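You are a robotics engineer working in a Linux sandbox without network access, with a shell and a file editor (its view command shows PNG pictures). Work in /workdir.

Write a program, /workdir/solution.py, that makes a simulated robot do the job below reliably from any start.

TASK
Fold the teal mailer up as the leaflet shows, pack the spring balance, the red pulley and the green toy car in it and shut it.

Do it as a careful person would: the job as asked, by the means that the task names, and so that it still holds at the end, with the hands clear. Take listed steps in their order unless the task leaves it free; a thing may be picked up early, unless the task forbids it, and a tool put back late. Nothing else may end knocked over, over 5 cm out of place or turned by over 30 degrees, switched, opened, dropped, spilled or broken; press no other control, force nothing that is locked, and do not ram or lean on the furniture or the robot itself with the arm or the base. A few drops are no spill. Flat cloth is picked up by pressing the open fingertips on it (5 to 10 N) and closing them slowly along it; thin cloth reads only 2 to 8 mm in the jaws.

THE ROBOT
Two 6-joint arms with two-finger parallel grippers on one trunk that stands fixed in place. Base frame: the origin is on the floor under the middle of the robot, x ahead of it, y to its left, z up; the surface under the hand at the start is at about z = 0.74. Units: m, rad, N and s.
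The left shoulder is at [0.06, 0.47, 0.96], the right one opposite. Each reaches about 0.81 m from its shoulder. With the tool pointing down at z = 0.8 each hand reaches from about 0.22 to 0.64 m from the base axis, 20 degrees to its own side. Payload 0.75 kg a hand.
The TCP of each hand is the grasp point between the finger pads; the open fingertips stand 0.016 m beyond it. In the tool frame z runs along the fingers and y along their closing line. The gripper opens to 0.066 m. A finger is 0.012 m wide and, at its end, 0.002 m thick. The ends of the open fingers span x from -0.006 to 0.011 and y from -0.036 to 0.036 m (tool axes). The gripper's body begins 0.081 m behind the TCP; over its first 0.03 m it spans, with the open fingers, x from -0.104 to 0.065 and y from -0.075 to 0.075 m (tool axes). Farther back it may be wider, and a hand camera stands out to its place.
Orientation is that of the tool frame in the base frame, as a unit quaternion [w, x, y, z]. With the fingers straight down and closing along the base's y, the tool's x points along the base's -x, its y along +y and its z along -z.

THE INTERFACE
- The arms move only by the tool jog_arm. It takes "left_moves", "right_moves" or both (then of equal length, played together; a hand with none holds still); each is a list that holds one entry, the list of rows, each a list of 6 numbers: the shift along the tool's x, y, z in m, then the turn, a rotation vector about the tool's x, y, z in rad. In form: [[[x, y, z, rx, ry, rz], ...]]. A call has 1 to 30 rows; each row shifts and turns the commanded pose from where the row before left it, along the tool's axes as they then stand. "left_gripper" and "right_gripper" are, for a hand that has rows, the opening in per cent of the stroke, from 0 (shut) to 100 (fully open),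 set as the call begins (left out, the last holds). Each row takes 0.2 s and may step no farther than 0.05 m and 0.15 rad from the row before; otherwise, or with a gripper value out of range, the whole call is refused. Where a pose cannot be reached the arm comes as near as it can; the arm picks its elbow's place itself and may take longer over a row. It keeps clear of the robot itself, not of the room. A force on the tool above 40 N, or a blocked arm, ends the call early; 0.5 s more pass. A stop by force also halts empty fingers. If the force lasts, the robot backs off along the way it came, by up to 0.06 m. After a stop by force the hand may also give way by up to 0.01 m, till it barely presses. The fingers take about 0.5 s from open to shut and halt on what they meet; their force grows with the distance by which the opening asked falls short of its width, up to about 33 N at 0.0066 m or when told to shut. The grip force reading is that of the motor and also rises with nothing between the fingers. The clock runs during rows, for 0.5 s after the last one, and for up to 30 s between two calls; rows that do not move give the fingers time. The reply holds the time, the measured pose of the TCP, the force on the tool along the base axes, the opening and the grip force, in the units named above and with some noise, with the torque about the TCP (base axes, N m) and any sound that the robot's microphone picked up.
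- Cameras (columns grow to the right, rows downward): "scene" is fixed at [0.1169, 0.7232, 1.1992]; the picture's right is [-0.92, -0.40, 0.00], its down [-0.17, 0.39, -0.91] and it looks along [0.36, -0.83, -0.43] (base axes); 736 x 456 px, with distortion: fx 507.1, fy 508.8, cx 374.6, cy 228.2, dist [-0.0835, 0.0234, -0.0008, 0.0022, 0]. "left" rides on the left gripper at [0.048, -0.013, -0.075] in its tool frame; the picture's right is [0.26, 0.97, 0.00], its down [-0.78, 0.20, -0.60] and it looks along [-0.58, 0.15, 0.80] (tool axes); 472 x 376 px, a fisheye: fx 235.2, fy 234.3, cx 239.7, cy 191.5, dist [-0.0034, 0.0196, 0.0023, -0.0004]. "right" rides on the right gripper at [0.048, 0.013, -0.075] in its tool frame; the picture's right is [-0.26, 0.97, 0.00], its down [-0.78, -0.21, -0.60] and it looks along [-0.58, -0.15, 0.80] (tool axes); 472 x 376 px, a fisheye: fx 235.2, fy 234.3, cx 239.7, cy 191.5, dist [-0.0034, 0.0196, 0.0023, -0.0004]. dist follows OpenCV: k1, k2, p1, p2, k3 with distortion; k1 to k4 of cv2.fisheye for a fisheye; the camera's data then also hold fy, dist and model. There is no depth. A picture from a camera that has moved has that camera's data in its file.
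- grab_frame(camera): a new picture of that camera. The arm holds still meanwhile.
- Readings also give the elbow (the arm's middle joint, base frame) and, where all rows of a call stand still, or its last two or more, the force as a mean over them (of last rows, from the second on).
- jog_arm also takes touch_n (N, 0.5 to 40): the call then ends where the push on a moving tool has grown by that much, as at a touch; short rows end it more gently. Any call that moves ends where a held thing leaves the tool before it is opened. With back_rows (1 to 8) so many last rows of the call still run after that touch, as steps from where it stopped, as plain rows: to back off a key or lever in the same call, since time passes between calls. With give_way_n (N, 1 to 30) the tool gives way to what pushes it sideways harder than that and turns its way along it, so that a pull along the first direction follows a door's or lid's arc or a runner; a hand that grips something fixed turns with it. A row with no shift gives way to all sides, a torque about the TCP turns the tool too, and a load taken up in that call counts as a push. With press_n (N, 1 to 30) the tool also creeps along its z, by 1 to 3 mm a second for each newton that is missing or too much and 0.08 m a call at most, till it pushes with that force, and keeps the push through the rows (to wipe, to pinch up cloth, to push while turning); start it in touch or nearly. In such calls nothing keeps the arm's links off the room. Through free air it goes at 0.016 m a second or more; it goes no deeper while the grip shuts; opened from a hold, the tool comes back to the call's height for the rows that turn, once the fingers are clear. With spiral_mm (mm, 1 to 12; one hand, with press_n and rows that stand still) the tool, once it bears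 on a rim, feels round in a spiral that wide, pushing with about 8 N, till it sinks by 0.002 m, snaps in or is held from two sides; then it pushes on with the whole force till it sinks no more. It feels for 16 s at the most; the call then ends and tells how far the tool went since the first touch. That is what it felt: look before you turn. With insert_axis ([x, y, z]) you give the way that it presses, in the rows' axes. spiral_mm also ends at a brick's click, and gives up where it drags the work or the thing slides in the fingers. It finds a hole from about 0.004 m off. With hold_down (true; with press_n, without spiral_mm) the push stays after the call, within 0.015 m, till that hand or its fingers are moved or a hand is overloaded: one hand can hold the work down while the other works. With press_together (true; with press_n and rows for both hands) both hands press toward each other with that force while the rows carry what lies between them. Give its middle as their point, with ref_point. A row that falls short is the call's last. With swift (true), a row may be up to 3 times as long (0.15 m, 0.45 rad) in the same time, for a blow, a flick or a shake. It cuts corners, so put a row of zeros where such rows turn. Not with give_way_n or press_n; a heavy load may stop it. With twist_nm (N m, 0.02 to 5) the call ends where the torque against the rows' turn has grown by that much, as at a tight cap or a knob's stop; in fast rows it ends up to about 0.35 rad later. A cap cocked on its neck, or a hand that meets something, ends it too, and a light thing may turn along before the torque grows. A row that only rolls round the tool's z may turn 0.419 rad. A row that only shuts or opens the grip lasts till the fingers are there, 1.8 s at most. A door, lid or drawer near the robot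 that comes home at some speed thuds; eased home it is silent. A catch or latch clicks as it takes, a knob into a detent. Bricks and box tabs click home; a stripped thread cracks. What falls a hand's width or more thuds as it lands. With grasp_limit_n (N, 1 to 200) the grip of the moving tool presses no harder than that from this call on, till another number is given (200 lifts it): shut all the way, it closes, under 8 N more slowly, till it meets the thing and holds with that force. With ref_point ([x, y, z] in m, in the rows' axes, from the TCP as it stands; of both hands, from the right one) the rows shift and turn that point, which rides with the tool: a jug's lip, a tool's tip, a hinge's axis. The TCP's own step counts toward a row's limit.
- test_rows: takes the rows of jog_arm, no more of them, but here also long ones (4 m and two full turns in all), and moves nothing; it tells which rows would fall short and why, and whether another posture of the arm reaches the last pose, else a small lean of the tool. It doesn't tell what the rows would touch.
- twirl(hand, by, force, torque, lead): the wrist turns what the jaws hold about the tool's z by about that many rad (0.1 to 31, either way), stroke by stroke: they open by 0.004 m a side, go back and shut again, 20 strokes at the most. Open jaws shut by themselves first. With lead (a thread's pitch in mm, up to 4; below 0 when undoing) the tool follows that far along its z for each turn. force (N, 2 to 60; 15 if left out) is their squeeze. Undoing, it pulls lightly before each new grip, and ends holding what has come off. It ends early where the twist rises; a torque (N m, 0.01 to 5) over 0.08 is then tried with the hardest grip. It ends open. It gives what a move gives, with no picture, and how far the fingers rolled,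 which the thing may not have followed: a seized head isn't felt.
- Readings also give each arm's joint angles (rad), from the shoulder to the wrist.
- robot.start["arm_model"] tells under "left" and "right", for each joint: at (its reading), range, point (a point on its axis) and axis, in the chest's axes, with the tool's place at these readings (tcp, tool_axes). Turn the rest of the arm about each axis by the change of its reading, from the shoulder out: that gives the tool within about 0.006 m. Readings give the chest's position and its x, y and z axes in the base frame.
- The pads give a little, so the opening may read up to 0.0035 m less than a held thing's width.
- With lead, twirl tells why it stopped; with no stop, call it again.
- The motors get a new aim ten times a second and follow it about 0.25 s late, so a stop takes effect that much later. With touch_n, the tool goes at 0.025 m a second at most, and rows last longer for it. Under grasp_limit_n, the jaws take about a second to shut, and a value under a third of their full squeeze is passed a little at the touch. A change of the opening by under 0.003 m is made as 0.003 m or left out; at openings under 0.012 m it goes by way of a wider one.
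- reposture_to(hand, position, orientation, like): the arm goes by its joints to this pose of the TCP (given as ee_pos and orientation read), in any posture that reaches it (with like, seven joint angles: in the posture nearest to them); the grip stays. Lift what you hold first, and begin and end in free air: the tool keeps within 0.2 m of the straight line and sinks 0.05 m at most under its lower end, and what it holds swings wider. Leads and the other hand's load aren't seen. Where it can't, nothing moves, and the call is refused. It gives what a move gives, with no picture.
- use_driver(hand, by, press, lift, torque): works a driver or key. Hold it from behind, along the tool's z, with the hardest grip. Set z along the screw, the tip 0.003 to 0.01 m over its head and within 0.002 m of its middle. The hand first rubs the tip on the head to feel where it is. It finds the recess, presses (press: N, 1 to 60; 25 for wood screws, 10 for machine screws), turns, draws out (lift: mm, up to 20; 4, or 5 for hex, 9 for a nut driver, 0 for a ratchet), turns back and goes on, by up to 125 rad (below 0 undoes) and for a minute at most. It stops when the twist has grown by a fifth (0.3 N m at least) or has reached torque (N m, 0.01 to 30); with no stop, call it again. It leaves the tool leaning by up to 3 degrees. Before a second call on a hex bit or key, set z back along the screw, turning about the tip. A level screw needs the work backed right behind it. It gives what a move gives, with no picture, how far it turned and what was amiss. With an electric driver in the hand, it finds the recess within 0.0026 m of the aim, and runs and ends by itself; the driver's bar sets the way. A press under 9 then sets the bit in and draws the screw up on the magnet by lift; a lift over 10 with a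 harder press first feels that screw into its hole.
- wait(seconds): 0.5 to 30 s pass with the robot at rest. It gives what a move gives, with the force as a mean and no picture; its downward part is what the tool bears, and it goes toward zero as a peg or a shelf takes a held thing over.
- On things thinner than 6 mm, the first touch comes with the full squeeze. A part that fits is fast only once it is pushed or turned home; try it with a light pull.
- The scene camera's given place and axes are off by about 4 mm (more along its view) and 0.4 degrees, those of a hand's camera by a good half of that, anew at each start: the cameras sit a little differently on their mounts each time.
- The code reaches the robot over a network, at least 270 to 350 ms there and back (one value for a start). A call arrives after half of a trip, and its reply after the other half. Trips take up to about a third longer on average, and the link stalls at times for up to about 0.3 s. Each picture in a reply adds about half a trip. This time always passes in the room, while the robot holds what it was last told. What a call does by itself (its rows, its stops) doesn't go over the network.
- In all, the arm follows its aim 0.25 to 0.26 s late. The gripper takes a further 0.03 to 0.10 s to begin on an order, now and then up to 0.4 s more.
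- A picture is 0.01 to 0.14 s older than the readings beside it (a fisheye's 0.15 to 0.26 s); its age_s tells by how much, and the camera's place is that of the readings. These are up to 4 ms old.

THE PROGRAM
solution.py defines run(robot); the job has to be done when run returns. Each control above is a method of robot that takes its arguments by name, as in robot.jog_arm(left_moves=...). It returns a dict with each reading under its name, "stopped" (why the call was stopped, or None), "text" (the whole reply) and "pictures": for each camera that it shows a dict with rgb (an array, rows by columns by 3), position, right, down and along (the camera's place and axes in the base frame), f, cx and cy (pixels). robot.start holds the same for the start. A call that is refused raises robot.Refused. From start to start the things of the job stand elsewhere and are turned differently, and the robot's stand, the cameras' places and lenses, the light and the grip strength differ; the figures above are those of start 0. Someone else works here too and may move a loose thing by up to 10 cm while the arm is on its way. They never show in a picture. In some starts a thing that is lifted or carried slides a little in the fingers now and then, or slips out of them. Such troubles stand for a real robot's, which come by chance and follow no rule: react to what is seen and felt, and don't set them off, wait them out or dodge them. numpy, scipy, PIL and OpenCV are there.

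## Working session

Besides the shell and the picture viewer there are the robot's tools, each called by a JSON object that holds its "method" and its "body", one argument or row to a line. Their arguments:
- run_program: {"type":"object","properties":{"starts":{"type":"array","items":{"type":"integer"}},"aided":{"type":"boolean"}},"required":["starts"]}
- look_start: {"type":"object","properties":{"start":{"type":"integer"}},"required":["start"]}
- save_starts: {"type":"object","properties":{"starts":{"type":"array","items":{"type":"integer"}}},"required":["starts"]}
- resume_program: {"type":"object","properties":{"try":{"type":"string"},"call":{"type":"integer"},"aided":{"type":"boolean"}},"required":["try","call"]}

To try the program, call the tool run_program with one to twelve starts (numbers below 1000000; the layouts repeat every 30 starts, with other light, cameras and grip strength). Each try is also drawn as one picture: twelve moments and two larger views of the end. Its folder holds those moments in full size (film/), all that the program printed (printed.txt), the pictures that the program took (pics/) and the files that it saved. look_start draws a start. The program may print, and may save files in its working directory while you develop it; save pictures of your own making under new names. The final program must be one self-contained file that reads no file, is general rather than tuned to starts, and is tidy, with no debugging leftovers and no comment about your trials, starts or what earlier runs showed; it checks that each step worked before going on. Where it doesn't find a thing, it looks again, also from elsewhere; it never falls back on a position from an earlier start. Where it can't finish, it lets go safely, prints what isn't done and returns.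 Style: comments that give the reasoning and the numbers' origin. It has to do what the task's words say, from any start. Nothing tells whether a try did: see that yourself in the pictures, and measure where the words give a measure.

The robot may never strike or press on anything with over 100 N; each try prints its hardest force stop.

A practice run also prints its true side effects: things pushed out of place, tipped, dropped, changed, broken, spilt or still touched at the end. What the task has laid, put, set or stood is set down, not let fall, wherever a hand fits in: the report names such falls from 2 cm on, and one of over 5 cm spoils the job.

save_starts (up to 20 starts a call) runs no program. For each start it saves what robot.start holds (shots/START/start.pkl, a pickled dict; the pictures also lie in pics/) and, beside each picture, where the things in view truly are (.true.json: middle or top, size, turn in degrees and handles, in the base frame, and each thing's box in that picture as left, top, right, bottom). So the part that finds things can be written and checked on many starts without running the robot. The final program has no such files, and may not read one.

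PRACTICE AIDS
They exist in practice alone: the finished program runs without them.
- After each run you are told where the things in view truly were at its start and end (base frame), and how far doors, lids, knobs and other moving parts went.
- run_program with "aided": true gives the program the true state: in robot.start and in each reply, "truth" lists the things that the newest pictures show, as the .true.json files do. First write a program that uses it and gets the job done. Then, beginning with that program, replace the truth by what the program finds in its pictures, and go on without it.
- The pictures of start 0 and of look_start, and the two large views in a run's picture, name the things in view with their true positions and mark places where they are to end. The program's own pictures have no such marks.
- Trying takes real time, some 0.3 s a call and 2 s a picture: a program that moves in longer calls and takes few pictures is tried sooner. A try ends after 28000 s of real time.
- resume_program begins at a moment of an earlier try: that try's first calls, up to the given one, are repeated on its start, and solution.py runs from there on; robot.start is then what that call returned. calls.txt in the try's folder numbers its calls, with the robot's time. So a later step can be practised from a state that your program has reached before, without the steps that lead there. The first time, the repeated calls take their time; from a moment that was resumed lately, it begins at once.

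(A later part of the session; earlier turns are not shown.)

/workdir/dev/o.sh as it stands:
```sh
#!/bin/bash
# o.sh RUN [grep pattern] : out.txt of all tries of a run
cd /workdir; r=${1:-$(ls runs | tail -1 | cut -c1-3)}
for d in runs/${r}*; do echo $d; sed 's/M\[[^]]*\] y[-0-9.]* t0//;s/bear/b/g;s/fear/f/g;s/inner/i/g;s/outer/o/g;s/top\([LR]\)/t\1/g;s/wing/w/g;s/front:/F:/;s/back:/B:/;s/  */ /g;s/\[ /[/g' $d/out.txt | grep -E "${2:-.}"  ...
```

{"method": "run_program", "body": {
  "starts": [7,14,18,5,9,26,8,21],
  "aided": true
}}

```text
start 7: the program ran to its end; ended at 1026 s after 480 calls; force stops 0; side effects: none; picture: runs/060_start7/film.png
truly, at the start (base frame, m): teal mailer middle [0.337, 0.187, 0.741], turned -73.0 degrees; spring balance middle [0.419, -0.317, 0.77], turned 125.0 degrees; teal mailer inside top [0.341, 0.188, 0.743], turned -73.0 degrees; red pulley middle [0.363, -0.359, 0.77], turned 125.0 degrees; green toy car middle [0.478, -0.279, 0.774], turned 125.0 degrees; teal mailer right outer wall middle [0.372, 0.074, 0.741], turned to -0.0 degrees (shut 90.0, open 0.0); teal mailer right front ear middle [0.291, 0.059, 0.741], turned to -0.0 degrees (shut 90.0, open 0.0); teal mailer right wall top middle [0.382, 0.043, 0.741], turned to 0.0 degrees (shut 90.0, open 0.0); teal mailer right inner wall middle [0.391, 0.012, 0.741], turned to 0.0 degrees (shut 90.0, open 0.0); teal mailer front wall middle [0.258, 0.162, 0.741], turned to 0.0 degrees (shut 90.0, open 0.0); teal mailer right back ear middle [0.448, 0.107, 0.741], turned to 0.0 degrees (shut 90.0, open 0.0); teal mailer back wall middle [0.417, 0.212, 0.741], turned to -0.0 degrees (shut 90.0, open 0.0); teal mailer right lid wing middle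 [0.525, 0.142, 0.741], turned to 0.0 degrees (shut 90.0, open 0.0); teal mailer left front ear middle [0.227, 0.267, 0.741], turned to -0.0 degrees (shut 90.0, open 0.0); teal mailer left outer wall middle [0.303, 0.3, 0.741], turned to -0.0 degrees (shut 90.0, open 0.0); goods board middle [0.421, -0.319, 0.754], turned 125.0 degrees
truly, at the end (base frame, m): teal mailer middle [0.356, 0.073, 0.741], turned -89.0 degrees; spring balance middle [0.419, -0.317, 0.77], turned 125.0 degrees; teal mailer inside top [0.36, 0.073, 0.743], turned -89.0 degrees; red pulley middle [0.363, -0.359, 0.77], turned 125.0 degrees; green toy car middle [0.478, -0.279, 0.774], turned 125.0 degrees; teal mailer left lid wing middle [0.411, 0.172, 0.853], turned to 1.3 degrees (shut 90.0, open 0.0); teal mailer right lid wing middle [0.415, -0.025, 0.853], turned to 1.4 degrees (shut 90.0, open 0.0); teal mailer tuck flap middle [0.415, 0.074, 0.931], turned to -1.1 degrees (shut 90.0, open 0.0); teal mailer left inner wall middle [0.354, 0.168, 0.801], turned to 64.1 degrees (shut 90.0, open 0.0); teal mailer left wall top middle [0.354, 0.197, 0.791], turned to 50.2 degrees (shut 90.0, open 0.0); teal mailer lid middle [0.413, 0.074, 0.853], turned to 0.9 degrees (shut 90.0, open 0.0); teal mailer right wall top middle [0.359, -0.013, 0.801], turned to 87.6 degrees (shut 90.0, open 0.0); teal mailer left back ear middle [0.386, 0.16, 0.77], turned to 85.9 degrees (shut 90.0, open 0.0); teal mailer left outer wall middle [0.354, 0.179, 0.765], turned to 51.6 degrees (shut 90.0, open 0.0); teal mailer left front ear middle [0.323, 0.158, 0.77], turned to 86.1 degrees (shut 90.0, open 0.0); teal mailer right outer wall middle [0.359, -0.016, 0.771], turned to 89.5 degrees (shut 90.0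, open 0.0)
truly, parts that move: teal mailer right outer wall turns from 90 (shut) to 0 (open) degrees: -0 at the start, -6.7 to 92.2 on the way, 89.5 at the end; teal mailer right front ear turns from 90 (shut) to 0 (open) degrees: -0 at the start, -11 to 144.8 on the way, 89.4 at the end; teal mailer right wall top turns from 90 (shut) to 0 (open) degrees: 0 at the start, -0.4 to 87.7 on the way, 87.6 at the end; teal mailer right inner wall turns from 90 (shut) to 0 (open) degrees: 0 at the start, 0 to 110.9 on the way, 91.7 at the end; teal mailer front wall turns from 90 (shut) to 0 (open) degrees: 0 at the start, 0 to 141.9 on the way, 88.2 at the end; teal mailer right back ear turns from 90 (shut) to 0 (open) degrees: 0 at the start, -7.3 to 141.6 on the way, 89.4 at the end; teal mailer back wall turns from 90 (shut) to 0 (open) degrees: -0 at the start, -0.3 to 89.5 on the way, 88.1 at the end; teal mailer right lid wing turns from 90 (shut) to 0 (open) degrees: 0 at the start, 0 to 10.9 on the way, 1.4 at the end
Error work:845 < side:870 < sideL:874 < stages:966 < main:978 <run_path>.Stuck: roll outerL

start 14: the program ran to its end; ended at 1513 s after 663 calls; force stops 0; side effects: none; picture: runs/060_start14/film.png
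truly, at the start (base frame, m): teal mailer middle [0.307, 0.131, 0.741], turned -95.0 degrees; spring balance middle [0.464, -0.216, 0.77], turned -24.0 degrees; teal mailer inside top [0.311, 0.131, 0.743], turned -95.0 degrees; red pulley middle [0.49, -0.151, 0.77], turned -24.0 degrees; green toy car middle [0.433, -0.279, 0.774], turned -24.0 degrees; green car rear left wheel middle [0.416, -0.26, 0.768], turned to 0.0 degrees (shut 0.0, open 360.0); green car front left wheel middle [0.458, -0.279, 0.768], turned to 0.0 degrees (shut 0.0, open 360.0); teal mailer back wall middle [0.391, 0.123, 0.741], turned to -0.0 degrees (shut 90.0, open 0.0); teal mailer front wall middle [0.224, 0.138, 0.741], turned to 0.0 degrees (shut 90.0, open 0.0); goods board middle [0.461, -0.215, 0.754], turned -24.0 degrees; teal mailer right outer wall middle [0.297, 0.013, 0.741], turned to -0.0 degrees (shut 90.0, open 0.0); teal mailer right back ear middle [0.379, 0.015, 0.741], turned to 0.0 degrees (shut 90.0, open 0.0); teal mailer left outer wall middle [0.318, 0.248, 0.741], turned to -0.0 degrees (shut 90.0, open 0.0); teal mailer left back ear middle [0.399, 0.232, 0.741], turned to 0.0 degrees (shut 90.0, open 0.0); teal mailer lid middle [0.472, 0.116, 0.741], turned to -0.0 degrees (shut 90.0, open 0.0); teal mailer right front ear middle [0.216, 0.03, 0.741], turned to -0.0 degrees (shut 90.0, open 0.0)
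truly, at the end (base frame, m): teal mailer middle [0.342, 0.071, 0.741], turned -92.0 degrees; spring balance middle [0.464, -0.216, 0.77], turned -24.0 degrees; teal mailer inside top [0.346, 0.071, 0.743], turned -92.0 degrees; red pulley middle [0.49, -0.151, 0.77], turned -24.0 degrees; green toy car middle [0.433, -0.279, 0.774], turned -24.0 degrees; teal mailer right lid wing middle [0.375, -0.022, 0.853], turned to 45.7 degrees (shut 90.0, open 0.0); teal mailer left lid wing middle [0.375, 0.146, 0.853], turned to 92.8 degrees (shut 90.0, open 0.0); teal mailer tuck flap middle [0.37, 0.07, 0.919], turned to 54.7 degrees (shut 90.0, open 0.0); teal mailer right wall top middle [0.339, -0.014, 0.801], turned to 84.7 degrees (shut 90.0, open 0.0); teal mailer left wall top middle [0.345, 0.156, 0.8], turned to 92.7 degrees (shut 90.0, open 0.0); teal mailer lid middle [0.394, 0.069, 0.853], turned to 0.9 degrees (shut 90.0, open 0.0); teal mailer left outer wall middle [0.345, 0.159, 0.771], turned to 89.5 degrees (shut 90.0, open 0.0); teal mailer right outer wall middle [0.339, -0.018, 0.771], turned to 89.6 degrees (shut 90.0, open 0.0); teal mailer right inner wall middle [0.339, -0.01, 0.772], turned to 94.6 degrees (shut 90.0, open 0.0); teal mailer left inner wall middle [0.345, 0.152, 0.771], turned to 86.6 degrees (shut 90.0, open 0.0); teal mailer back wall middle [0.396, 0.069, 0.771], turned to 90.9 degrees (shut 90.0, open 0.0)
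truly, parts that move: green car rear left wheel turns from 0 (shut) to 360 (open) degrees: 0 at the start, 0 to 0 on the way, 0 at the end; green car front left wheel turns from 0 (shut) to 360 (open) degrees: 0 at the start, 0 to 0 on the way, 0 at the end; teal mailer back wall turns from 90 (shut) to 0 (open) degrees: -0 at the start, -0 to 91.3 on the way, 90.9 at the end; teal mailer front wall turns from 90 (shut) to 0 (open) degrees: 0 at the start, 0 to 139.3 on the way, 89.7 at the end; teal mailer right outer wall turns from 90 (shut) to 0 (open) degrees: -0 at the start, -7.9 to 92.5 on the way, 89.6 at the end; teal mailer right back ear turns from 90 (shut) to 0 (open) degrees: 0 at the start, -9.1 to 145.4 on the way, 89.5 at the end; teal mailer left outer wall turns from 90 (shut) to 0 (open) degrees: -0 at the start, -0 to 90.5 on the way, 89.5 at the end; teal mailer left back ear turns from 90 (shut) to 0 (open) degrees: 0 at the start, -29.1 to 150 on the way, 89.5 at the end
Error work:845 < flaps:880 < stages:966 < main:978 < run:942 <run_path>.Stuck: crease wingR

start 18: the program ran to its end; ended at 935 s after 413 calls; force stops 0; side effects: none; picture: runs/060_start18/film.png
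truly, at the start (base frame, m): teal mailer middle [0.361, 0.218, 0.741], turned -105.0 degrees; spring balance middle [0.391, -0.142, 0.77], turned -35.0 degrees; teal mailer inside top [0.365, 0.217, 0.743], turned -105.0 degrees; red pulley middle [0.429, -0.083, 0.77], turned -35.0 degrees; green toy car middle [0.349, -0.198, 0.774], turned -35.0 degrees; green car rear left wheel middle [0.336, -0.177, 0.768], turned to 0.0 degrees (shut 0.0, open 360.0); goods board middle [0.388, -0.14, 0.754], turned -35.0 degrees; green car front left wheel middle [0.374, -0.203, 0.768], turned to 0.0 degrees (shut 0.0, open 360.0); teal mailer front wall middle [0.281, 0.24, 0.741], turned to 0.0 degrees (shut 90.0, open 0.0); teal mailer back wall middle [0.442, 0.197, 0.741], turned to -0.0 degrees (shut 90.0, open 0.0); teal mailer left outer wall middle [0.392, 0.332, 0.741], turned to -0.0 degrees (shut 90.0, open 0.0); teal mailer right inner wall middle [0.313, 0.042, 0.741], turned to 0.0 degrees (shut 90.0, open 0.0); teal mailer left front ear middle [0.31, 0.345, 0.741], turned to -0.0 degrees (shut 90.0, open 0.0); teal mailer right outer wall middle [0.33, 0.105, 0.741], turned to -0.0 degrees (shut 90.0, open 0.0); teal mailer right front ear middle [0.253, 0.135, 0.741], turned to -0.0 degrees (shut 90.0, open 0.0); teal mailer left back ear middle [0.469, 0.302, 0.741], turned to 0.0 degrees (shut 90.0, open 0.0)
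truly, at the end (base frame, m): teal mailer middle [0.351, 0.127, 0.741], turned -95.0 degrees; spring balance middle [0.391, -0.142, 0.77], turned -35.0 degrees; teal mailer inside top [0.355, 0.127, 0.743], turned -95.0 degrees; red pulley middle [0.429, -0.083, 0.77], turned -35.0 degrees; green toy car middle [0.349, -0.198, 0.774], turned -35.0 degrees; teal mailer right lid wing middle [0.41, 0.023, 0.852], turned to 1.5 degrees (shut 90.0, open 0.0); teal mailer left lid wing middle [0.428, 0.219, 0.852], turned to 1.2 degrees (shut 90.0, open 0.0); teal mailer tuck flap middle [0.429, 0.12, 0.929], turned to -0.0 degrees (shut 90.0, open 0.0); teal mailer right inner wall middle [0.342, 0.03, 0.805], turned to 59.6 degrees (shut 90.0, open 0.0); teal mailer right wall top middle [0.34, 0.003, 0.791], turned to 48.4 degrees (shut 90.0, open 0.0); teal mailer lid middle [0.42, 0.121, 0.852], turned to 1.1 degrees (shut 90.0, open 0.0); teal mailer right back ear middle [0.377, 0.038, 0.773], turned to 86.0 degrees (shut 90.0, open 0.0); teal mailer left back ear middle [0.393, 0.209, 0.773], turned to 87.3 degrees (shut 90.0, open 0.0); teal mailer right outer wall middle [0.341, 0.02, 0.765], turned to 51.4 degrees (shut 90.0, open 0.0); teal mailer right front ear middle [0.309, 0.042, 0.772], turned to 81.6 degrees (shut 90.0, open 0.0); teal mailer left front ear middle [0.324, 0.214, 0.772], turned to 91.5 degrees (shut 90.0, open 0.0)
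truly, parts that move: green car rear left wheel turns from 0 (shut) to 360 (open) degrees: 0 at the start, 0 to 0 on the way, 0 at the end; green car front left wheel turns from 0 (shut) to 360 (open) degrees: 0 at the start, 0 to 0 on the way, 0 at the end; teal mailer front wall turns from 90 (shut) to 0 (open) degrees: 0 at the start, 0 to 139.3 on the way, 83.3 at the end; teal mailer back wall turns from 90 (shut) to 0 (open) degrees: -0 at the start, -0 to 89.1 on the way, 81.7 at the end; teal mailer left outer wall turns from 90 (shut) to 0 (open) degrees: -0 at the start, -0.1 to 1.5 on the way, 0 at the end; teal mailer right inner wall turns from 90 (shut) to 0 (open) degrees: 0 at the start, -0.1 to 110.8 on the way, 59.6 at the end; teal mailer left front ear turns from 90 (shut) to 0 (open) degrees: -0 at the start, -30.3 to 153.3 on the way, 91.5 at the end; teal mailer right outer wall turns from 90 (shut) to 0 (open) degrees: -0 at the start, -5.5 to 92.6 on the way, 51.4 at the end
Error work:845 < side:870 < sideR:873 < stages:966 < main:978 <run_path>.Stuck: roll outerR

start 5: the program ran to its end; ended at 859 s after 390 calls; force stops 0; side effects: none; picture: runs/060_start5/film.png
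truly, at the start (base frame, m): teal mailer middle [0.409, 0.173, 0.741], turned -78.0 degrees; spring balance middle [0.548, -0.241, 0.77], turned 135.0 degrees; teal mailer inside top [0.413, 0.174, 0.743], turned -78.0 degrees; red pulley middle [0.501, -0.292, 0.77], turned 135.0 degrees; green toy car middle [0.6, -0.193, 0.774], turned 135.0 degrees; teal mailer front wall middle [0.328, 0.156, 0.741], turned to 0.0 degrees (shut 90.0, open 0.0); teal mailer right front ear middle [0.352, 0.05, 0.741], turned to -0.0 degrees (shut 90.0, open 0.0); teal mailer left front ear middle [0.307, 0.262, 0.741], turned to -0.0 degrees (shut 90.0, open 0.0); teal mailer right outer wall middle [0.434, 0.057, 0.741], turned to -0.0 degrees (shut 90.0, open 0.0); teal mailer left outer wall middle [0.385, 0.288, 0.741], turned to -0.0 degrees (shut 90.0, open 0.0); teal mailer right wall top middle [0.441, 0.025, 0.741], turned to 0.0 degrees (shut 90.0, open 0.0); teal mailer back wall middle [0.491, 0.19, 0.741], turned to -0.0 degrees (shut 90.0, open 0.0); teal mailer right inner wall middle [0.448, -0.006, 0.741], turned to 0.0 degrees (shut 90.0, open 0.0); teal mailer left wall top middle [0.378, 0.32, 0.741], turned to 0.0 degrees (shut 90.0, open 0.0); teal mailer right back ear middle [0.512, 0.084, 0.741], turned to 0.0 degrees (shut 90.0, open 0.0); teal mailer left back ear middle [0.467, 0.296, 0.741], turned to 0.0 degrees (shut 90.0, open 0.0)
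truly, at the end (base frame, m): teal mailer middle [0.348, 0.069, 0.741], turned -91.0 degrees; spring balance middle [0.548, -0.241, 0.77], turned 135.0 degrees; teal mailer inside top [0.352, 0.069, 0.743], turned -91.0 degrees; red pulley middle [0.501, -0.292, 0.77], turned 135.0 degrees; green toy car middle [0.6, -0.193, 0.774], turned 135.0 degrees; teal mailer left lid wing middle [0.417, 0.167, 0.853], turned to 1.3 degrees (shut 90.0, open 0.0); teal mailer right lid wing middle [0.416, -0.03, 0.853], turned to 1.4 degrees (shut 90.0, open 0.0); teal mailer tuck flap middle [0.426, 0.069, 0.93], turned to -0.0 degrees (shut 90.0, open 0.0); teal mailer right inner wall middle [0.348, -0.026, 0.804], turned to 63.6 degrees (shut 90.0, open 0.0); teal mailer right wall top middle [0.347, -0.054, 0.792], turned to 46.7 degrees (shut 90.0, open 0.0); teal mailer lid middle [0.417, 0.069, 0.852], turned to 1.2 degrees (shut 90.0, open 0.0); teal mailer left back ear middle [0.384, 0.154, 0.773], turned to 89.9 degrees (shut 90.0, open 0.0); teal mailer right back ear middle [0.382, -0.016, 0.773], turned to 89.0 degrees (shut 90.0, open 0.0); teal mailer right outer wall middle [0.347, -0.037, 0.765], turned to 52.4 degrees (shut 90.0, open 0.0); teal mailer left front ear middle [0.316, 0.156, 0.772], turned to 86.2 degrees (shut 90.0, open 0.0); teal mailer right front ear middle [0.314, -0.018, 0.772], turned to 84.2 degrees (shut 90.0, open 0.0)
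truly, parts that move: teal mailer front wall turns from 90 (shut) to 0 (open) degrees: 0 at the start, -0.1 to 140.1 on the way, 83.8 at the end; teal mailer right front ear turns from 90 (shut) to 0 (open) degrees: -0 at the start, -7.6 to 141.8 on the way, 84.2 at the end; teal mailer left front ear turns from 90 (shut) to 0 (open) degrees: -0 at the start, -30.7 to 146 on the way, 86.2 at the end; teal mailer right outer wall turns from 90 (shut) to 0 (open) degrees: -0 at the start, -8 to 92.3 on the way, 52.4 at the end; teal mailer left outer wall turns from 90 (shut) to 0 (open) degrees: -0 at the start, -0.1 to 2.1 on the way, 0.1 at the end; teal mailer right wall top turns from 90 (shut) to 0 (open) degrees: 0 at the start, -0.6 to 87.8 on the way, 46.7 at the end; teal mailer back wall turns from 90 (shut) to 0 (open) degrees: -0 at the start, -0 to 89 on the way, 82 at the end; teal mailer right inner wall turns from 90 (shut) to 0 (open) degrees: 0 at the start, 0 to 110.5 on the way, 63.6 at the end
Error work:845 < side:870 < sideR:873 < stages:966 < main:978 <run_path>.Stuck: roll outerR

start 9: the program ran to its end; ended at 1810 s after 827 calls; force stops 0; side effects: none; picture: runs/060_start9/film.png
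truly, at the start (base frame, m): teal mailer middle [0.358, 0.17, 0.741], turned -107.0 degrees; spring balance middle [0.381, -0.272, 0.77], turned -32.0 degrees; teal mailer inside top [0.362, 0.168, 0.743], turned -107.0 degrees; red pulley middle [0.416, -0.211, 0.77], turned -32.0 degrees; green toy car middle [0.342, -0.33, 0.774], turned -32.0 degrees; green car front left wheel middle [0.367, -0.333, 0.768], turned to 0.0 degrees (shut 0.0, open 360.0); green car rear left wheel middle [0.328, -0.309, 0.768], turned to 0.0 degrees (shut 0.0, open 360.0); teal mailer right outer wall middle [0.325, 0.057, 0.741], turned to -0.0 degrees (shut 90.0, open 0.0); teal mailer right wall top middle [0.315, 0.025, 0.741], turned to 0.0 degrees (shut 90.0, open 0.0); goods board middle [0.379, -0.27, 0.754], turned -32.0 degrees; teal mailer right back ear middle [0.406, 0.042, 0.741], turned to 0.0 degrees (shut 90.0, open 0.0); teal mailer right front ear middle [0.249, 0.089, 0.741], turned to -0.0 degrees (shut 90.0, open 0.0); teal mailer right inner wall middle [0.306, -0.006, 0.741], turned to 0.0 degrees (shut 90.0, open 0.0); teal mailer back wall middle [0.439, 0.146, 0.741], turned to -0.0 degrees (shut 90.0, open 0.0); teal mailer front wall middle [0.279, 0.193, 0.741], turned to 0.0 degrees (shut 90.0, open 0.0); teal mailer right lid wing middle [0.489, 0.028, 0.741], turned to 0.0 degrees (shut 90.0, open 0.0)
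truly, at the end (base frame, m): green toy car middle [0.342, -0.33, 0.774], turned -49.0 degrees; teal mailer right wall top middle [0.349, -0.004, 0.801], turned to 87.9 degrees (shut 90.0, open 0.0); teal mailer left wall top middle [0.357, 0.167, 0.8], turned to 91.0 degrees (shut 90.0, open 0.0); teal mailer right lid wing middle [0.35, 0.005, 0.777], turned to 91.7 degrees (shut 90.0, open 0.0); teal mailer left lid wing middle [0.357, 0.157, 0.777], turned to 92.7 degrees (shut 90.0, open 0.0); teal mailer right outer wall middle [0.348, -0.007, 0.771], turned to 89.5 degrees (shut 90.0, open 0.0); teal mailer left outer wall middle [0.357, 0.17, 0.771], turned to 89.5 degrees (shut 90.0, open 0.0); teal mailer right inner wall middle [0.349, 0.0, 0.772], turned to 91.4 degrees (shut 90.0, open 0.0); teal mailer left inner wall middle [0.357, 0.163, 0.771], turned to 88.3 degrees (shut 90.0, open 0.0); teal mailer lid middle [0.353, 0.082, 0.798], turned to 91.5 degrees (shut 90.0, open 0.0); teal mailer back wall middle [0.406, 0.079, 0.771], turned to 91.1 degrees (shut 90.0, open 0.0); teal mailer front wall middle [0.298, 0.084, 0.771], turned to 89.4 degrees (shut 90.0, open 0.0); goods board middle [0.379, -0.27, 0.754], turned -32.0 degrees; mailer leaflet middle [0.764, 0.072, 0.873], turned -106.0 degrees
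truly, parts that move: green car front left wheel turns from 0 (shut) to 360 (open) degrees: 0 at the start, 0 to 129.5 on the way, 129.5 at the end; green car rear left wheel turns from 0 (shut) to 360 (open) degrees: 0 at the start, -39.5 to 0 on the way, -39.5 at the end; teal mailer right outer wall turns from 90 (shut) to 0 (open) degrees: -0 at the start, -8.1 to 92.3 on the way, 89.5 at the end; teal mailer right wall top turns from 90 (shut) to 0 (open) degrees: 0 at the start, -0.4 to 90.5 on the way, 87.9 at the end; teal mailer right back ear turns from 90 (shut) to 0 (open) degrees: 0 at the start, -8 to 146.3 on the way, 89.5 at the end; teal mailer right front ear turns from 90 (shut) to 0 (open) degrees: -0 at the start, -8.8 to 137.3 on the way, 89.5 at the end; teal mailer right inner wall turns from 90 (shut) to 0 (open) degrees: 0 at the start, 0 to 111 on the way, 91.4 at the end; teal mailer back wall turns from 90 (shut) to 0 (open) degrees: -0 at the start, -0.1 to 140 on the way, 91.1 at the end

start 26: the program ran to its end; ended at 1699 s after 798 calls; force stops 0; side effects: none; picture: runs/060_start26/film.png
truly, at the start (base frame, m): teal mailer middle [0.367, 0.124, 0.741], turned -83.0 degrees; spring balance middle [0.486, -0.279, 0.77], turned -83.0 degrees; teal mailer inside top [0.371, 0.125, 0.743], turned -83.0 degrees; red pulley middle [0.555, -0.268, 0.77], turned -83.0 degrees; green toy car middle [0.416, -0.286, 0.774], turned -83.0 degrees; teal mailer front wall middle [0.284, 0.113, 0.741], turned to 0.0 degrees (shut 90.0, open 0.0); teal mailer right outer wall middle [0.382, 0.007, 0.741], turned to -0.0 degrees (shut 90.0, open 0.0); teal mailer right front ear middle [0.299, 0.006, 0.741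], turned to -0.0 degrees (shut 90.0, open 0.0); teal mailer back wall middle [0.45, 0.135, 0.741], turned to -0.0 degrees (shut 90.0, open 0.0); teal mailer right wall top middle [0.386, -0.026, 0.741], turned to 0.0 degrees (shut 90.0, open 0.0); teal mailer right back ear middle [0.462, 0.027, 0.741], turned to 0.0 degrees (shut 90.0, open 0.0); goods board middle [0.486, -0.277, 0.754], turned -83.0 degrees; teal mailer left front ear middle [0.271, 0.221, 0.741], turned to -0.0 degrees (shut 90.0, open 0.0); teal mailer right inner wall middle [0.39, -0.058, 0.741], turned to 0.0 degrees (shut 90.0, open 0.0); teal mailer left outer wall middle [0.352, 0.241, 0.741], turned to -0.0 degrees (shut 90.0, open 0.0); teal mailer left back ear middle [0.434, 0.242, 0.741], turned to 0.0 degrees (shut 90.0, open 0.0)
truly, at the end (base frame, m): teal mailer middle [0.339, 0.054, 0.741], turned -112.0 degrees; spring balance middle [0.329, 0.054, 0.751], turned -112.0 degrees; teal mailer inside top [0.342, 0.052, 0.743], turned -112.0 degrees; red pulley middle [0.384, 0.09, 0.751], turned -114.0 degrees; green toy car middle [0.349, 0.007, 0.755], turned -120.0 degrees; teal mailer right lid wing middle [0.369, -0.041, 0.857], turned to 89.9 degrees (shut 90.0, open 0.0); teal mailer left lid wing middle [0.425, 0.101, 0.857], turned to 94.4 degrees (shut 90.0, open 0.0); teal mailer tuck flap middle [0.435, 0.016, 0.916], turned to 41.3 degrees (shut 90.0, open 0.0); teal mailer right wall top middle [0.307, -0.025, 0.801], turned to 87.1 degrees (shut 90.0, open 0.0); teal mailer left wall top middle [0.37, 0.133, 0.801], turned to 89.2 degrees (shut 90.0, open 0.0); teal mailer lid middle [0.414, 0.024, 0.846], turned to -30.1 degrees (shut 90.0, open 0.0); teal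 mailer right outer wall middle [0.306, -0.028, 0.771], turned to 89.5 degrees (shut 90.0, open 0.0); teal mailer left outer wall middle [0.371, 0.136, 0.771], turned to 89.5 degrees (shut 90.0, open 0.0); teal mailer right inner wall middle [0.309, -0.022, 0.772], turned to 92.2 degrees (shut 90.0, open 0.0); teal mailer left inner wall middle [0.369, 0.13, 0.772], turned to 90.1 degrees (shut 90.0, open 0.0); teal mailer back wall middle [0.389, 0.034, 0.771], turned to 89.4 degrees (shut 90.0, open 0.0)
truly, parts that move: teal mailer front wall turns from 90 (shut) to 0 (open) degrees: 0 at the start, 0 to 140.4 on the way, 89.7 at the end; teal mailer right outer wall turns from 90 (shut) to 0 (open) degrees: -0 at the start, -7.2 to 92.3 on the way, 89.5 at the end; teal mailer right front ear turns from 90 (shut) to 0 (open) degrees: -0 at the start, -8.1 to 137.2 on the way, 89.5 at the end; teal mailer back wall turns from 90 (shut) to 0 (open) degrees: -0 at the start, -0.5 to 90.7 on the way, 89.4 at the end; teal mailer right wall top turns from 90 (shut) to 0 (open) degrees: 0 at the start, -0.5 to 88.5 on the way, 87.1 at the end; teal mailer right back ear turns from 90 (shut) to 0 (open) degrees: 0 at the start, -8.1 to 149 on the way, 89.5 at the end; teal mailer left front ear turns from 90 (shut) to 0 (open) degrees: -0 at the start, -30 to 155.8 on the way, 89.5 at the end; teal mailer right inner wall turns from 90 (shut) to 0 (open) degrees: 0 at the start, 0 to 111.5 on the way, 92.2 at the end
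Error work:845 < shut:906 < stages:966 < main:978 < run:942 <run_path>.Stuck: swing

start 8: the program ran to its end; ended at 1740 s after 815 calls; force stops 0; side effects: none; picture: runs/060_start8/film.png
truly, at the start (base frame, m): teal mailer middle [0.35, 0.091, 0.741], turned -67.0 degrees; spring balance middle [0.455, -0.234, 0.77], turned -58.0 degrees; teal mailer inside top [0.354, 0.093, 0.743], turned -67.0 degrees; red pulley middle [0.513, -0.195, 0.77], turned -58.0 degrees; green toy car middle [0.395, -0.269, 0.774], turned -58.0 degrees; goods board middle [0.454, -0.232, 0.754], turned -58.0 degrees; teal mailer front wall middle [0.273, 0.059, 0.741], turned to 0.0 degrees (shut 90.0, open 0.0); teal mailer back wall middle [0.427, 0.124, 0.741], turned to -0.0 degrees (shut 90.0, open 0.0); teal mailer right outer wall middle [0.396, -0.017, 0.741], turned to -0.0 degrees (shut 90.0, open 0.0); teal mailer right front ear middle [0.317, -0.041, 0.741], turned to -0.0 degrees (shut 90.0, open 0.0); teal mailer left outer wall middle [0.304, 0.2, 0.741], turned to -0.0 degrees (shut 90.0, open 0.0); teal mailer right back ear middle [0.468, 0.023, 0.741], turned to 0.0 degrees (shut 90.0, open 0.0); teal mailer right wall top middle [0.409, -0.048, 0.741], turned to 0.0 degrees (shut 90.0, open 0.0); teal mailer left front ear middle [0.232, 0.159, 0.741], turned to -0.0 degrees (shut 90.0, open 0.0); teal mailer left back ear middle [0.383, 0.223, 0.741], turned to 0.0 degrees (shut 90.0, open 0.0); teal mailer right inner wall middle [0.421, -0.077, 0.741], turned to 0.0 degrees (shut 90.0, open 0.0)
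truly, at the end (base frame, m): teal mailer left wall top middle [0.351, 0.154, 0.801], turned to 89.1 degrees (shut 90.0, open 0.0); teal mailer right wall top middle [0.354, -0.016, 0.801], turned to 87.4 degrees (shut 90.0, open 0.0); teal mailer left lid wing middle [0.352, 0.145, 0.777], turned to 91.9 degrees (shut 90.0, open 0.0); teal mailer right lid wing middle [0.355, -0.008, 0.777], turned to 90.4 degrees (shut 90.0, open 0.0); teal mailer left outer wall middle [0.351, 0.158, 0.771], turned to 89.5 degrees (shut 90.0, open 0.0); teal mailer right outer wall middle [0.354, -0.019, 0.771], turned to 89.5 degrees (shut 90.0, open 0.0); teal mailer left inner wall middle [0.351, 0.151, 0.772], turned to 90.2 degrees (shut 90.0, open 0.0); teal mailer right inner wall middle [0.354, -0.012, 0.772], turned to 91.9 degrees (shut 90.0, open 0.0); teal mailer lid middle [0.353, 0.069, 0.798], turned to 91.5 degrees (shut 90.0, open 0.0); teal mailer back wall middle [0.406, 0.07, 0.771], turned to 91.0 degrees (shut 90.0, open 0.0); teal mailer front wall middle [0.298, 0.068, 0.771], turned to 89.4 degrees (shut 90.0, open 0.0); goods board middle [0.454, -0.232, 0.754], turned -58.0 degrees; mailer leaflet middle [0.772, 0.179, 0.873], turned -94.0 degrees
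truly, parts that move: teal mailer front wall turns from 90 (shut) to 0 (open) degrees: 0 at the start, 0 to 141.8 on the way, 89.4 at the end; teal mailer back wall turns from 90 (shut) to 0 (open) degrees: -0 at the start, -0 to 91.3 on the way, 91 at the end; teal mailer right outer wall turns from 90 (shut) to 0 (open) degrees: -0 at the start, -6.8 to 92.1 on the way, 89.5 at the end; teal mailer right front ear turns from 90 (shut) to 0 (open) degrees: -0 at the start, -11.2 to 138.8 on the way, 89.5 at the end; teal mailer left outer wall turns from 90 (shut) to 0 (open) degrees: -0 at the start, -0 to 90.4 on the way, 89.5 at the end; teal mailer right back ear turns from 90 (shut) to 0 (open) degrees: 0 at the start, -7.2 to 153.5 on the way, 90 at the end; teal mailer right wall top turns from 90 (shut) to 0 (open) degrees: 0 at the start, -0.5 to 90 on the way, 87.4 at the end; teal mailer left front ear turns from 90 (shut) to 0 (open) degrees: -0 at the start, -29.7 to 142.5 on the way, 89.5 at the end

start 21: the program ran to its end; ended at 1427 s after 624 calls; force stops 0; side effects: none; picture: runs/060_start21/film.png
truly, at the start (base frame, m): teal mailer middle [0.308, 0.051, 0.741], turned -113.0 degrees; spring balance middle [0.368, -0.28, 0.77], turned -10.0 degrees; teal mailer inside top [0.312, 0.049, 0.743], turned -113.0 degrees; red pulley middle [0.378, -0.211, 0.77], turned -10.0 degrees; green toy car middle [0.352, -0.348, 0.774], turned -10.0 degrees; green car front left wheel middle [0.377, -0.342, 0.768], turned to 0.0 degrees (shut 0.0, open 360.0); green car rear left wheel middle [0.332, -0.334, 0.768], turned to 0.0 degrees (shut 0.0, open 360.0); goods board middle [0.365, -0.279, 0.754], turned -10.0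 degrees; teal mailer front wall middle [0.231, 0.083, 0.741], turned to 0.0 degrees (shut 90.0, open 0.0); teal mailer right outer wall middle [0.262, -0.058, 0.741], turned to -0.0 degrees (shut 90.0, open 0.0); teal mailer right front ear middle [0.19, -0.017, 0.741], turned to -0.0 degrees (shut 90.0, open 0.0); teal mailer back wall middle [0.385, 0.018, 0.741], turned to -0.0 degrees (shut 90.0, open 0.0); teal mailer right wall top middle [0.249, -0.088, 0.741], turned to 0.0 degrees (shut 90.0, open 0.0); teal mailer right back ear middle [0.341, -0.081, 0.741], turned to 0.0 degrees (shut 90.0, open 0.0); teal mailer left outer wall middle [0.354, 0.16, 0.741], turned to -0.0 degrees (shut 90.0, open 0.0); teal mailer right inner wall middle [0.237, -0.118, 0.741], turned to 0.0 degrees (shut 90.0, open 0.0)
truly, at the end (base frame, m): teal mailer middle [0.353, 0.098, 0.741], turned -97.0 degrees; spring balance middle [0.368, -0.28, 0.77], turned -10.0 degrees; teal mailer inside top [0.357, 0.097, 0.743], turned -97.0 degrees; red pulley middle [0.378, -0.211, 0.77], turned -10.0 degrees; green toy car middle [0.352, -0.348, 0.774], turned -10.0 degrees; teal mailer right lid wing middle [0.377, 0.002, 0.853], turned to 46.2 degrees (shut 90.0, open 0.0); teal mailer left lid wing middle [0.392, 0.171, 0.853], turned to 88.1 degrees (shut 90.0, open 0.0); teal mailer tuck flap middle [0.381, 0.094, 0.92], turned to 53.7 degrees (shut 90.0, open 0.0); teal mailer right wall top middle [0.342, 0.013, 0.801], turned to 86.8 degrees (shut 90.0, open 0.0); teal mailer lid middle [0.404, 0.092, 0.853], turned to 0.9 degrees (shut 90.0, open 0.0); teal mailer left wall top middle [0.363, 0.182, 0.8], turned to 92.7 degrees (shut 90.0, open 0.0); teal mailer right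 outer wall middle [0.342, 0.01, 0.771], turned to 89.5 degrees (shut 90.0, open 0.0); teal mailer right inner wall middle [0.343, 0.017, 0.772], turned to 92.5 degrees (shut 90.0, open 0.0); teal mailer left outer wall middle [0.363, 0.186, 0.771], turned to 89.5 degrees (shut 90.0, open 0.0); teal mailer left inner wall middle [0.362, 0.179, 0.771], turned to 86.6 degrees (shut 90.0, open 0.0); teal mailer back wall middle [0.406, 0.091, 0.771], turned to 90.9 degrees (shut 90.0, open 0.0)
truly, parts that move: green car front left wheel turns from 0 (shut) to 360 (open) degrees: 0 at the start, 0 to 0 on the way, 0 at the end; green car rear left wheel turns from 0 (shut) to 360 (open) degrees: 0 at the start, 0 to 0 on the way, 0 at the end; teal mailer front wall turns from 90 (shut) to 0 (open) degrees: 0 at the start, 0 to 140.4 on the way, 89.7 at the end; teal mailer right outer wall turns from 90 (shut) to 0 (open) degrees: -0 at the start, -8 to 92.5 on the way, 89.5 at the end; teal mailer right front ear turns from 90 (shut) to 0 (open) degrees: -0 at the start, -8.2 to 137.2 on the way, 89.5 at the end; teal mailer back wall turns from 90 (shut) to 0 (open) degrees: -0 at the start, -0.3 to 91.3 on the way, 90.9 at the end; teal mailer right wall top turns from 90 (shut) to 0 (open) degrees: 0 at the start, -0.4 to 88.2 on the way, 86.8 at the end; teal mailer right back ear turns from 90 (shut) to 0 (open) degrees: 0 at the start, -8 to 147.2 on the way, 89.5 at the end
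Error work:845 < flaps:880 < stages:966 < main:978 < run:942 <run_path>.Stuck: crease wingR
```

```bash
cd /workdir
S='s/[bf][LR]:\(8[4-9]\|9[0-3]\) //g;s/B:88 //;s/F:88 //'; for s in 5 18 7; do W=130 dev/o.sh 060_start$s 'OBS roll|OBS raise|dwelt . at\[-[0-9]\.|ell . |roll . |level|home|light|drag . at|lift . at|away|heard|stopped|bear' | sed "$S" | tail -17; done
```

```text
85 drag l at[-15.2 157.5 4.1] e[-0.7 -1. 0.3] F[4 -1 0] g0.0 r at[-44.4 -198.4 2.6] e[-2.6 -1.9 0.5] F[5 4 0] g0.0 
112 drag l at[-5.5 176.9 4. ] e[1.4 0.8 0.2] F[4 0 2] g0.0 r at[-13.4 -184.2 2.6] e[0.4 -0.5 0.4] F[4 3 -2] g0.0 
348 dwelt r at[-5.8 -40.3 74.6] e[3.2 1.3 4.7] F[2 2 7] g54.7 B:82 bR:100 fR:101 F:82 iR:24 oR:92 tR:81
353 OBS raise oR 782/816 moved 0 -0 0.0 oR:44/45 tR:42/-99 iR:15/-99
356 ell r at[-8.3 -139. 80. ] e[0.7 -1.2 -0.7] F[-2 -4 1] g55.5 B:82 F:82 iR:11 oR:53 tR:44
357 ell r at[-7.2 -100.1 76.9] e[1.8 -1.3 -2. ] F[-3 -4 2] g55.5 B:82 F:82 iR:13 oR:75 tR:56
358 ell r at[-7.6 -77.5 63.6] e[1.4 -1.6 -0.5] F[-3 -4 2] g55.5 B:82 F:82 iR:15 oR:88 tR:66
359 ell r at[-7. -73.1 47.6] e[2. -0.3 0.3] F[-2 -5 3] g55.5 B:82 F:82 iR:27 oR:89 tR:79
360 roll r at[-8.8 -74.3 35. ] e[0.2 -1.7 -2.5] F[-2 -4 2] g52.8 B:83 F:83 iR:42 oR:88 tR:85
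361 roll r at[-10.2 -73.7 26.6] e[-1.2 -1. -3.5] F[-2 -5 3] g41.8 B:83 F:83 iR:56 oR:88 tR:88
362 roll r at[-10.5 -75.5 21.6] e[-1.5 0.6 -3.2] F[-2 -5 2] g33.1 B:83 F:83 iR:67 oR:89 tR:87
363 level r at[-10.6 -77.8 21.1] e[-1.6 1.2 -0.5] F[-3 -7 2] g21.3 B:83 F:83 iR:77 oR:89 tR:88
364 home r at[-10.5 -83.1 22.2] e[-1.5 1.4 0.6] F[3 8 -6] g8.4 B:83 F:83 iR:110 oR:90 tR:70
367 light r at[-10. -81.8 40.2] e[-1. 2.7 2.2] F[2 3 0] g11.4 B:82 F:83 iR:102 oR:90 tR:71
368 drag r at[-11.8 -82.1 25. ] e[-2.8 2.4 -3. ] F[3 6 18] g12.5 B:82 F:83 iR:104 oR:90 tR:71
371 away r at[-11.4 -82.6 104.1] e[-2.4 1.9 1.1] F[0 1 -2] g35.7 B:82 F:83 iR:109 oR:90 tR:70
390 OBS roll oR 1331/1369 moved -1 -2 -0.0 F:85/-99 B:83/-99 fR:92/84 bR:96/89 oR:53/52 tR:58/47 iR:52/64
330 OBS raise oR 744/767 moved 0 -0 0.1 oR:46/45 tR:33/-99 iR:18/-99
332 drag l at[-12.5 -87.8 3.5] e[2.1 0.5 0.7] F[-3 5 8] g0.0 B:76 F:82 oR:45 tR:43
374 ell r at[-8.1 -137.7 82.5] e[0.9 0.1 1.8] F[-3 -5 0] g55.9 B:82 F:83 iR:7 oR:56 tR:45
375 ell r at[-7.6 -99.5 80.8] e[1.4 -0.7 1.9] F[-3 -6 0] g55.9 B:82 F:83 iR:8 oR:78 tR:53
376 ell r at[-7.4 -75.9 66.6] e[1.6 0.1 2.5] F[-3 -7 2] g55.9 B:82 F:83 iR:11 oR:90 tR:65
377 ell r at[-7.1 -71.4 51.9] e[1.9 1.4 4.5] F[-2 -8 3] g55.9 B:82 F:83 iR:22 oR:90 tR:77
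378 roll r at[-8.1 -72.6 38.2] e[0.9 0. 0.7] F[-2 -6 3] g52.2 B:83 F:83 iR:38 oR:90 tR:83
379 roll r at[-9.5 -72.1 31.1] e[-0.5 0.6 1. ] F[-2 -6 3] g42.2 B:84 F:84 iR:48 oR:90 tR:88
380 roll r at[-9.9 -74.6 24.9] e[-0.9 1.5 0.2] F[-1 -6 4] g31.4 B:84 F:84 iR:61 oR:90 tR:89
381 ! stopped in row 3 (right hand): the held thing left the tool; the commanded pose is now the measured one
381 level r at[-9.5 -78.6 24.1] e[0. 0. 0.] F[0 5 6] g21.5 B:84 F:84 iR:73 oR:90 tR:89
384 level again r at[-8.9 -77.6 29.3] e[0.1 1.4 4.4] F[0 -2 -3] g21.1 B:84 F:84 iR:74 oR:90 tR:87
385 home r at[-8.4 -82.8 31.3] e[0.6 1.7 6.4] F[2 13 -10] g8.5 B:82 F:84 iR:111 oR:90 tR:69
388 light r at[-5.8 -82.4 51.8] e[3.2 2.1 13.8] F[0 -3 3] g11.1 B:82 F:83 iR:93 oR:89 tR:77
389 drag r at[-6.9 -81.3 36. ] e[2.1 3.2 8. ] F[2 0 16] g13.3 B:82 F:83 iR:95 oR:89 tR:76
392 away r at[-6.2 -79.7 120.3] e[2.8 4.8 17.3] F[-1 1 -2] g36.3 B:82 F:83 iR:60 oR:53 tR:52
413 OBS roll oR 1235/1262 moved 0 2 0.6 F:84/-99 B:82/-99 fR:85/82 bR:89/86 oR:52/51 tR:43/48 iR:65/60
433 dwelt l at[-6.4 39.8 73.2] e[2.6 -1.8 3.3] F[4 -2 -1] g55.8 iL:18 iR:92 oL:89 oR:90 tL:93 tR:88
438 OBS raise oL 618/650 moved 0 -1 -0.2 oL:41/41 tL:36/-99 iL:27/-99
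441 ell l at[-8.8 137.6 81. ] e[0.2 -0.2 0.3] F[-1 2 1] g56.0 iL:10 iR:92 oL:52 oR:90 tL:51 tR:88
442 ell l at[-9.6 98.8 79.5] e[-0.6 -0. 0.5] F[-3 2 0] g56.0 iL:12 iR:92 oL:72 oR:90 tL:62 tR:88
443 ell l at[-8.8 76.6 64.2] e[0.2 0.7 0.1] F[-1 3 2] g56.0 iL:14 iR:92 oL:84 oR:90 tL:74 tR:88
444 ell l at[-9. 71.5 49.5] e[0. -1.4 2.1] F[-2 3 3] g56.0 iL:16 iR:92 oL:88 oR:90 tL:87 tR:88
445 roll l at[-10. 72.3 37.5] e[-1. -0.3 0. ] F[-1 2 3] g52.2 iL:30 iR:92 oL:87 oR:90 tL:92 tR:88
446 roll l at[-10.4 72.1 30.4] e[-1.4 -0.6 0.2] F[0 3 3] g43.2 iL:37 iR:92 oL:88 oR:90 tL:98 tR:88
447 roll l at[-10.5 74.7 25.8] e[-1.5 -1.4 1.1] F[-1 3 4] g31.3 iL:52 iR:92 oL:89 oR:90 tL:98 tR:88
448 ! stopped in row 3 (left hand): the held thing left the tool; the commanded pose is now the measured one
448 level l at[-9.8 79.8 25. ] e[0. 0. 0.] F[0 0 2] g20.0 iL:74 iR:92 oL:89 oR:90 tL:89 tR:88
451 level again l at[-9. 76.4 26.9] e[-0. -2.6 1. ] F[-1 1 0] g22.3 iL:75 iR:92 oL:89 oR:90 tL:87 tR:8
452 home l at[-8.8 82.1 29.2] e[0.2 -2.4 3.3] F[3 -5 -9] g8.3 iL:110 iR:92 oL:90 oR:90 tL:70 tR:88
455 light l at[-8. 82.3 44.7] e[1. -2.2 6.7] F[-1 1 4] g9.0 iL:109 iR:92 oL:90 oR:90 tL:69 tR:88
456 drag l at[-6.9 82.2 37.7] e[2.1 -2.3 9.7] F[-2 3 25] g9.5 iL:109 iR:92 oL:90 oR:90 tL:69 tR:88
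459 away l at[-7.8 82. 110.8] e[1.2 -2.5 7.8] F[1 -1 -3] g36.1 iL:63 iR:92 oL:52 oR:90 tL:55 tR:88
480 OBS roll oL 1170/1198 moved -1 -1 -0.3 F:89/-99 B:88/-99 fL:87/86 bL:88/86 oL:49/52 tL:49/50 iL:70/64
```

```bash
cd /workdir; S='s/[bf][LR]:\(8[4-9]\|9[0-3]\) //g;s/B:88 //;s/F:88 //;s/[iot]R:[89][0-9] *\(.*[iot]L\)/\1/'; for s in 7 14 9 26 8 21; do W=150 dev/o.sh 060_start$s ' home|light|drag . at\[.*g[0-9][0-9]\.| drag . at.*g[89]\.|lift . at|away|heard' | sed "$S" | cut -c1-120; done
```

```text
runs/060_start7
357 home r at[-8. -86.5 23.7] e[1. -2. -0.1] F[1 4 -4] g8.4 B:83 F:83 iR:111 oR:90 tR:69
360 light r at[-10.4 -85.4 36.7] e[-1.4 -0.9 -1.3] F[2 3 0] g10.9 B:83 F:83 iR:106 oR:90 tR:70
361 ! heard: click, click
361 drag r at[-12. -86.7 22.1] e[-3. -2.2 -5.9] F[4 6 16] g9.4 B:86 F:86 iR:99 oR:90 tR:81
364 away r at[-8.6 -83.1 104.3] e[0.4 1.4 1.3] F[1 0 -2] g35.9 iR:99 oR:90 tR:80
452 home l at[-8.8 82.1 29.2] e[0.2 -2.4 3.3] F[3 -5 -9] g8.3 iL:110 oL:90 oR:90 tL:70 tR:88
455 light l at[-8. 82.3 44.7] e[1. -2.2 6.7] F[-1 1 4] g9.0 iL:109 oL:90 oR:90 tL:69 tR:88
456 drag l at[-6.9 82.2 37.7] e[2.1 -2.3 9.7] F[-2 3 25] g9.5 iL:109 oL:90 oR:90 tL:69 tR:88
459 away l at[-7.8 82. 110.8] e[1.2 -2.5 7.8] F[1 -1 -3] g36.1 iL:63 oL:52 oR:90 tL:55 tR:88
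runs/060_start14
381 home r at[-8.6 -82.3 25.2] e[0.4 2.2 2. ] F[4 9 1] g8.3 B:83 F:83 iR:112 oR:90 tR:68
384 light r at[-10.7 -82. 40.1] e[-1.7 2.5 2.1] F[1 4 0] g9.0 B:83 F:83 iR:109 oR:90 tR:69
385 ! heard: click, click
385 drag r at[-10.9 -82.1 31.5] e[-1.9 2.4 3.5] F[-1 -2 24] g9.3 B:86 F:86 iR:100 oR:90 tR:81
388 away r at[-8.8 -85.6 103.2] e[0.2 -1.1 0.2] F[1 1 -3] g35.8 iR:99 oR:90 tR:80
471 home l at[-6.5 85.4 27.5] e[2.5 0.9 2.1] F[1 -2 -4] g8.3 iL:107 oL:90 oR:90 tL:73 tR:86
474 ! heard: click, click
474 light l at[-5.3 84.8 39.6] e[3.7 0.3 1.6] F[0 1 1] g9.0 B:89 F:89 iL:100 oL:90 oR:90 tL:80 tR:86
475 drag l at[-5.4 85.9 29.9] e[3.6 1.4 1.9] F[3 -1 20] g9.3 B:89 F:89 iL:99 oL:90 oR:90 tL:82 tR:86
478 away l at[-7.4 84.5 104.7] e[1.6 0. 1.7] F[-1 1 -2] g35.8 B:89 F:89 iL:98 oL:90 oR:90 tL:82 tR:86
runs/060_start9
358 home r at[-10.3 -82.6 24.6] e[-1.3 1.9 1.1] F[2 7 -4] g8.4 B:83 F:84 iR:111 oR:90 tR:69
361 light r at[-10.9 -82.7 39.6] e[-1.9 1.8 1.6] F[0 2 -1] g10.2 B:83 F:84 iR:107 oR:90 tR:70
362 ! heard: click, click
362 drag r at[-10.9 -82.9 33.3] e[-1.9 1.6 5.3] F[0 0 25] g9.3 B:86 F:86 iR:98 oR:90 tR:82
365 away r at[-8.9 -83.3 103.7] e[0.1 1.2 0.7] F[2 2 -3] g35.7 iR:97 oR:90 tR:82
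448 home l at[-10.8 84.1 25.1] e[-1.8 -0.4 1.8] F[-2 0 -1] g8.4 iL:108 oL:90 oR:90 tL:73 tR:89
451 ! heard: click, click
451 light l at[-9.6 83.8 39.6] e[-0.6 -0.7 1.6] F[3 -3 1] g8.7 B:89 F:89 iL:100 oL:90 oR:90 tL:81 tR:89
452 drag l at[-9.1 83.8 34.2] e[-0.1 -0.7 6.2] F[-2 3 28] g9.0 B:89 F:89 iL:99 oL:90 oR:90 tL:81 tR:89
455 away l at[-9.8 82. 104.2] e[-0.8 -2.5 1.2] F[0 0 -4] g35.7 B:89 F:89 iL:98 oL:90 oR:90 tL:82 tR:89
runs/060_start26
352 home r at[-9.9 -81.8 24.9] e[-0.9 2.7 0.3] F[4 11 -6] g8.4 B:82 F:82 iR:112 oR:90 tR:68
355 light r at[-9.1 -82.2 38.4] e[-0.1 2.3 0.4] F[1 7 -1] g8.4 B:82 F:82 iR:110 oR:90 tR:70
356 drag r at[-9.4 -82. 31.6] e[-0.4 2.5 3.6] F[1 3 24] g9.0 B:82 F:82 iR:107 oR:90 tR:73
359 away r at[-8.9 -83.6 104.2] e[0.1 0.9 1.2] F[0 1 -2] g35.7 B:82 F:82 iR:105 oR:90 tR:74
366 ! heard: click, click
444 home l at[-9.6 85.8 27. ] e[-0.6 1.3 2.9] F[-2 2 -3] g8.1 iL:110 oL:90 oR:90 tL:70 tR:88
447 light l at[-11.2 86. 38.5] e[-2.2 1.5 0.5] F[1 -1 1] g8.7 iL:107 oL:90 oR:90 tL:74 tR:88
448 ! heard: click, click
448 drag l at[-9.8 86.1 28.4] e[-0.8 1.6 0.4] F[0 2 21] g9.0 F:89 iL:99 oL:90 oR:90 tL:81 tR:88
451 away l at[-11.1 83.2 103.3] e[-2.1 -1.3 0.3] F[0 0 -4] g35.7 F:89 iL:98 oL:90 oR:90 tL:81 tR:88
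runs/060_start8
412 home r at[-8.4 -84.1 24.2] e[0.6 0.4 1.3] F[4 9 -4] g8.4 B:82 F:84 iR:110 oR:90 tR:71
415 light r at[-6.7 -84.1 38.9] e[2.3 0.4 0.9] F[4 7 0] g8.4 B:82 F:84 iR:110 oR:90 tR:70
416 drag r at[-6.2 -84.2 32.5] e[2.8 0.3 4.5] F[1 -1 24] g9.0 B:83 F:84 iR:101 oR:90 tR:80
417 ! heard: click, click
419 away r at[-7.1 -82.4 103.8] e[1.9 2.1 0.8] F[0 0 -4] g35.7 iR:99 oR:90 tR:80
504 home l at[-11.6 84.2 24.5] e[-2.6 -0.3 2.2] F[-2 -1 -4] g8.4 iL:110 oL:90 oR:90 tL:70 tR:89
507 light l at[-10.6 84.1 35.8] e[-1.6 -0.4 -2.2] F[-1 0 6] g8.7 iL:107 oL:90 oR:90 tL:73 tR:89
508 ! heard: click, click
508 drag l at[-10.3 84.1 30.8] e[-1.3 -0.4 2.8] F[0 1 24] g9.0 B:89 F:89 iL:99 oL:90 oR:90 tL:82 tR:89
511 away l at[-10.7 82.2 104.1] e[-1.7 -2.3 1.1] F[0 0 -3] g35.7 B:89 F:89 iL:97 oL:90 oR:90 tL:82 tR:89
runs/060_start21
338 home r at[-9.5 -84.4 19.7] e[-0.5 0.1 -0.4] F[2 8 -5] g8.8 B:83 F:83 iR:111 oR:90 tR:69
341 light r at[-11.6 -83.6 37.6] e[-2.6 0.9 -0.4] F[-3 -6 2] g10.4 B:83 F:83 iR:107 oR:90 tR:69
342 drag r at[-15.4 -84.8 16.6] e[-6.4 -0.3 -11.4] F[3 10 13] g8.4 B:83 F:83 iR:100 oR:90 tR:80
345 away r at[-10.4 -83.3 104.3] e[-1.4 1.2 1.3] F[0 0 -3] g35.6 B:83 F:83 iR:101 oR:90 tR:79
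351 ! heard: click, click
428 home l at[-10.3 84.1 26.9] e[-1.3 -0.4 2.2] F[1 -2 -4] g8.4 iL:110 oL:90 oR:90 tL:70 tR:88
431 light l at[-10.4 84.2 38.8] e[-1.4 -0.3 0.8] F[2 -3 0] g8.4 iL:107 oL:90 oR:90 tL:73 tR:88
432 ! heard: click, click
432 drag l at[-9.9 84.4 30.9] e[-0.9 -0.1 2.9] F[1 1 25] g8.8 B:89 F:89 iL:99 oL:90 oR:90 tL:81 tR:88
435 away l at[-10.7 84.2 102.5] e[-1.7 -0.3 -0.5] F[-1 1 -4] g35.6 B:89 F:89 iL:98 oL:90 oR:90 tL:81 tR:88
```

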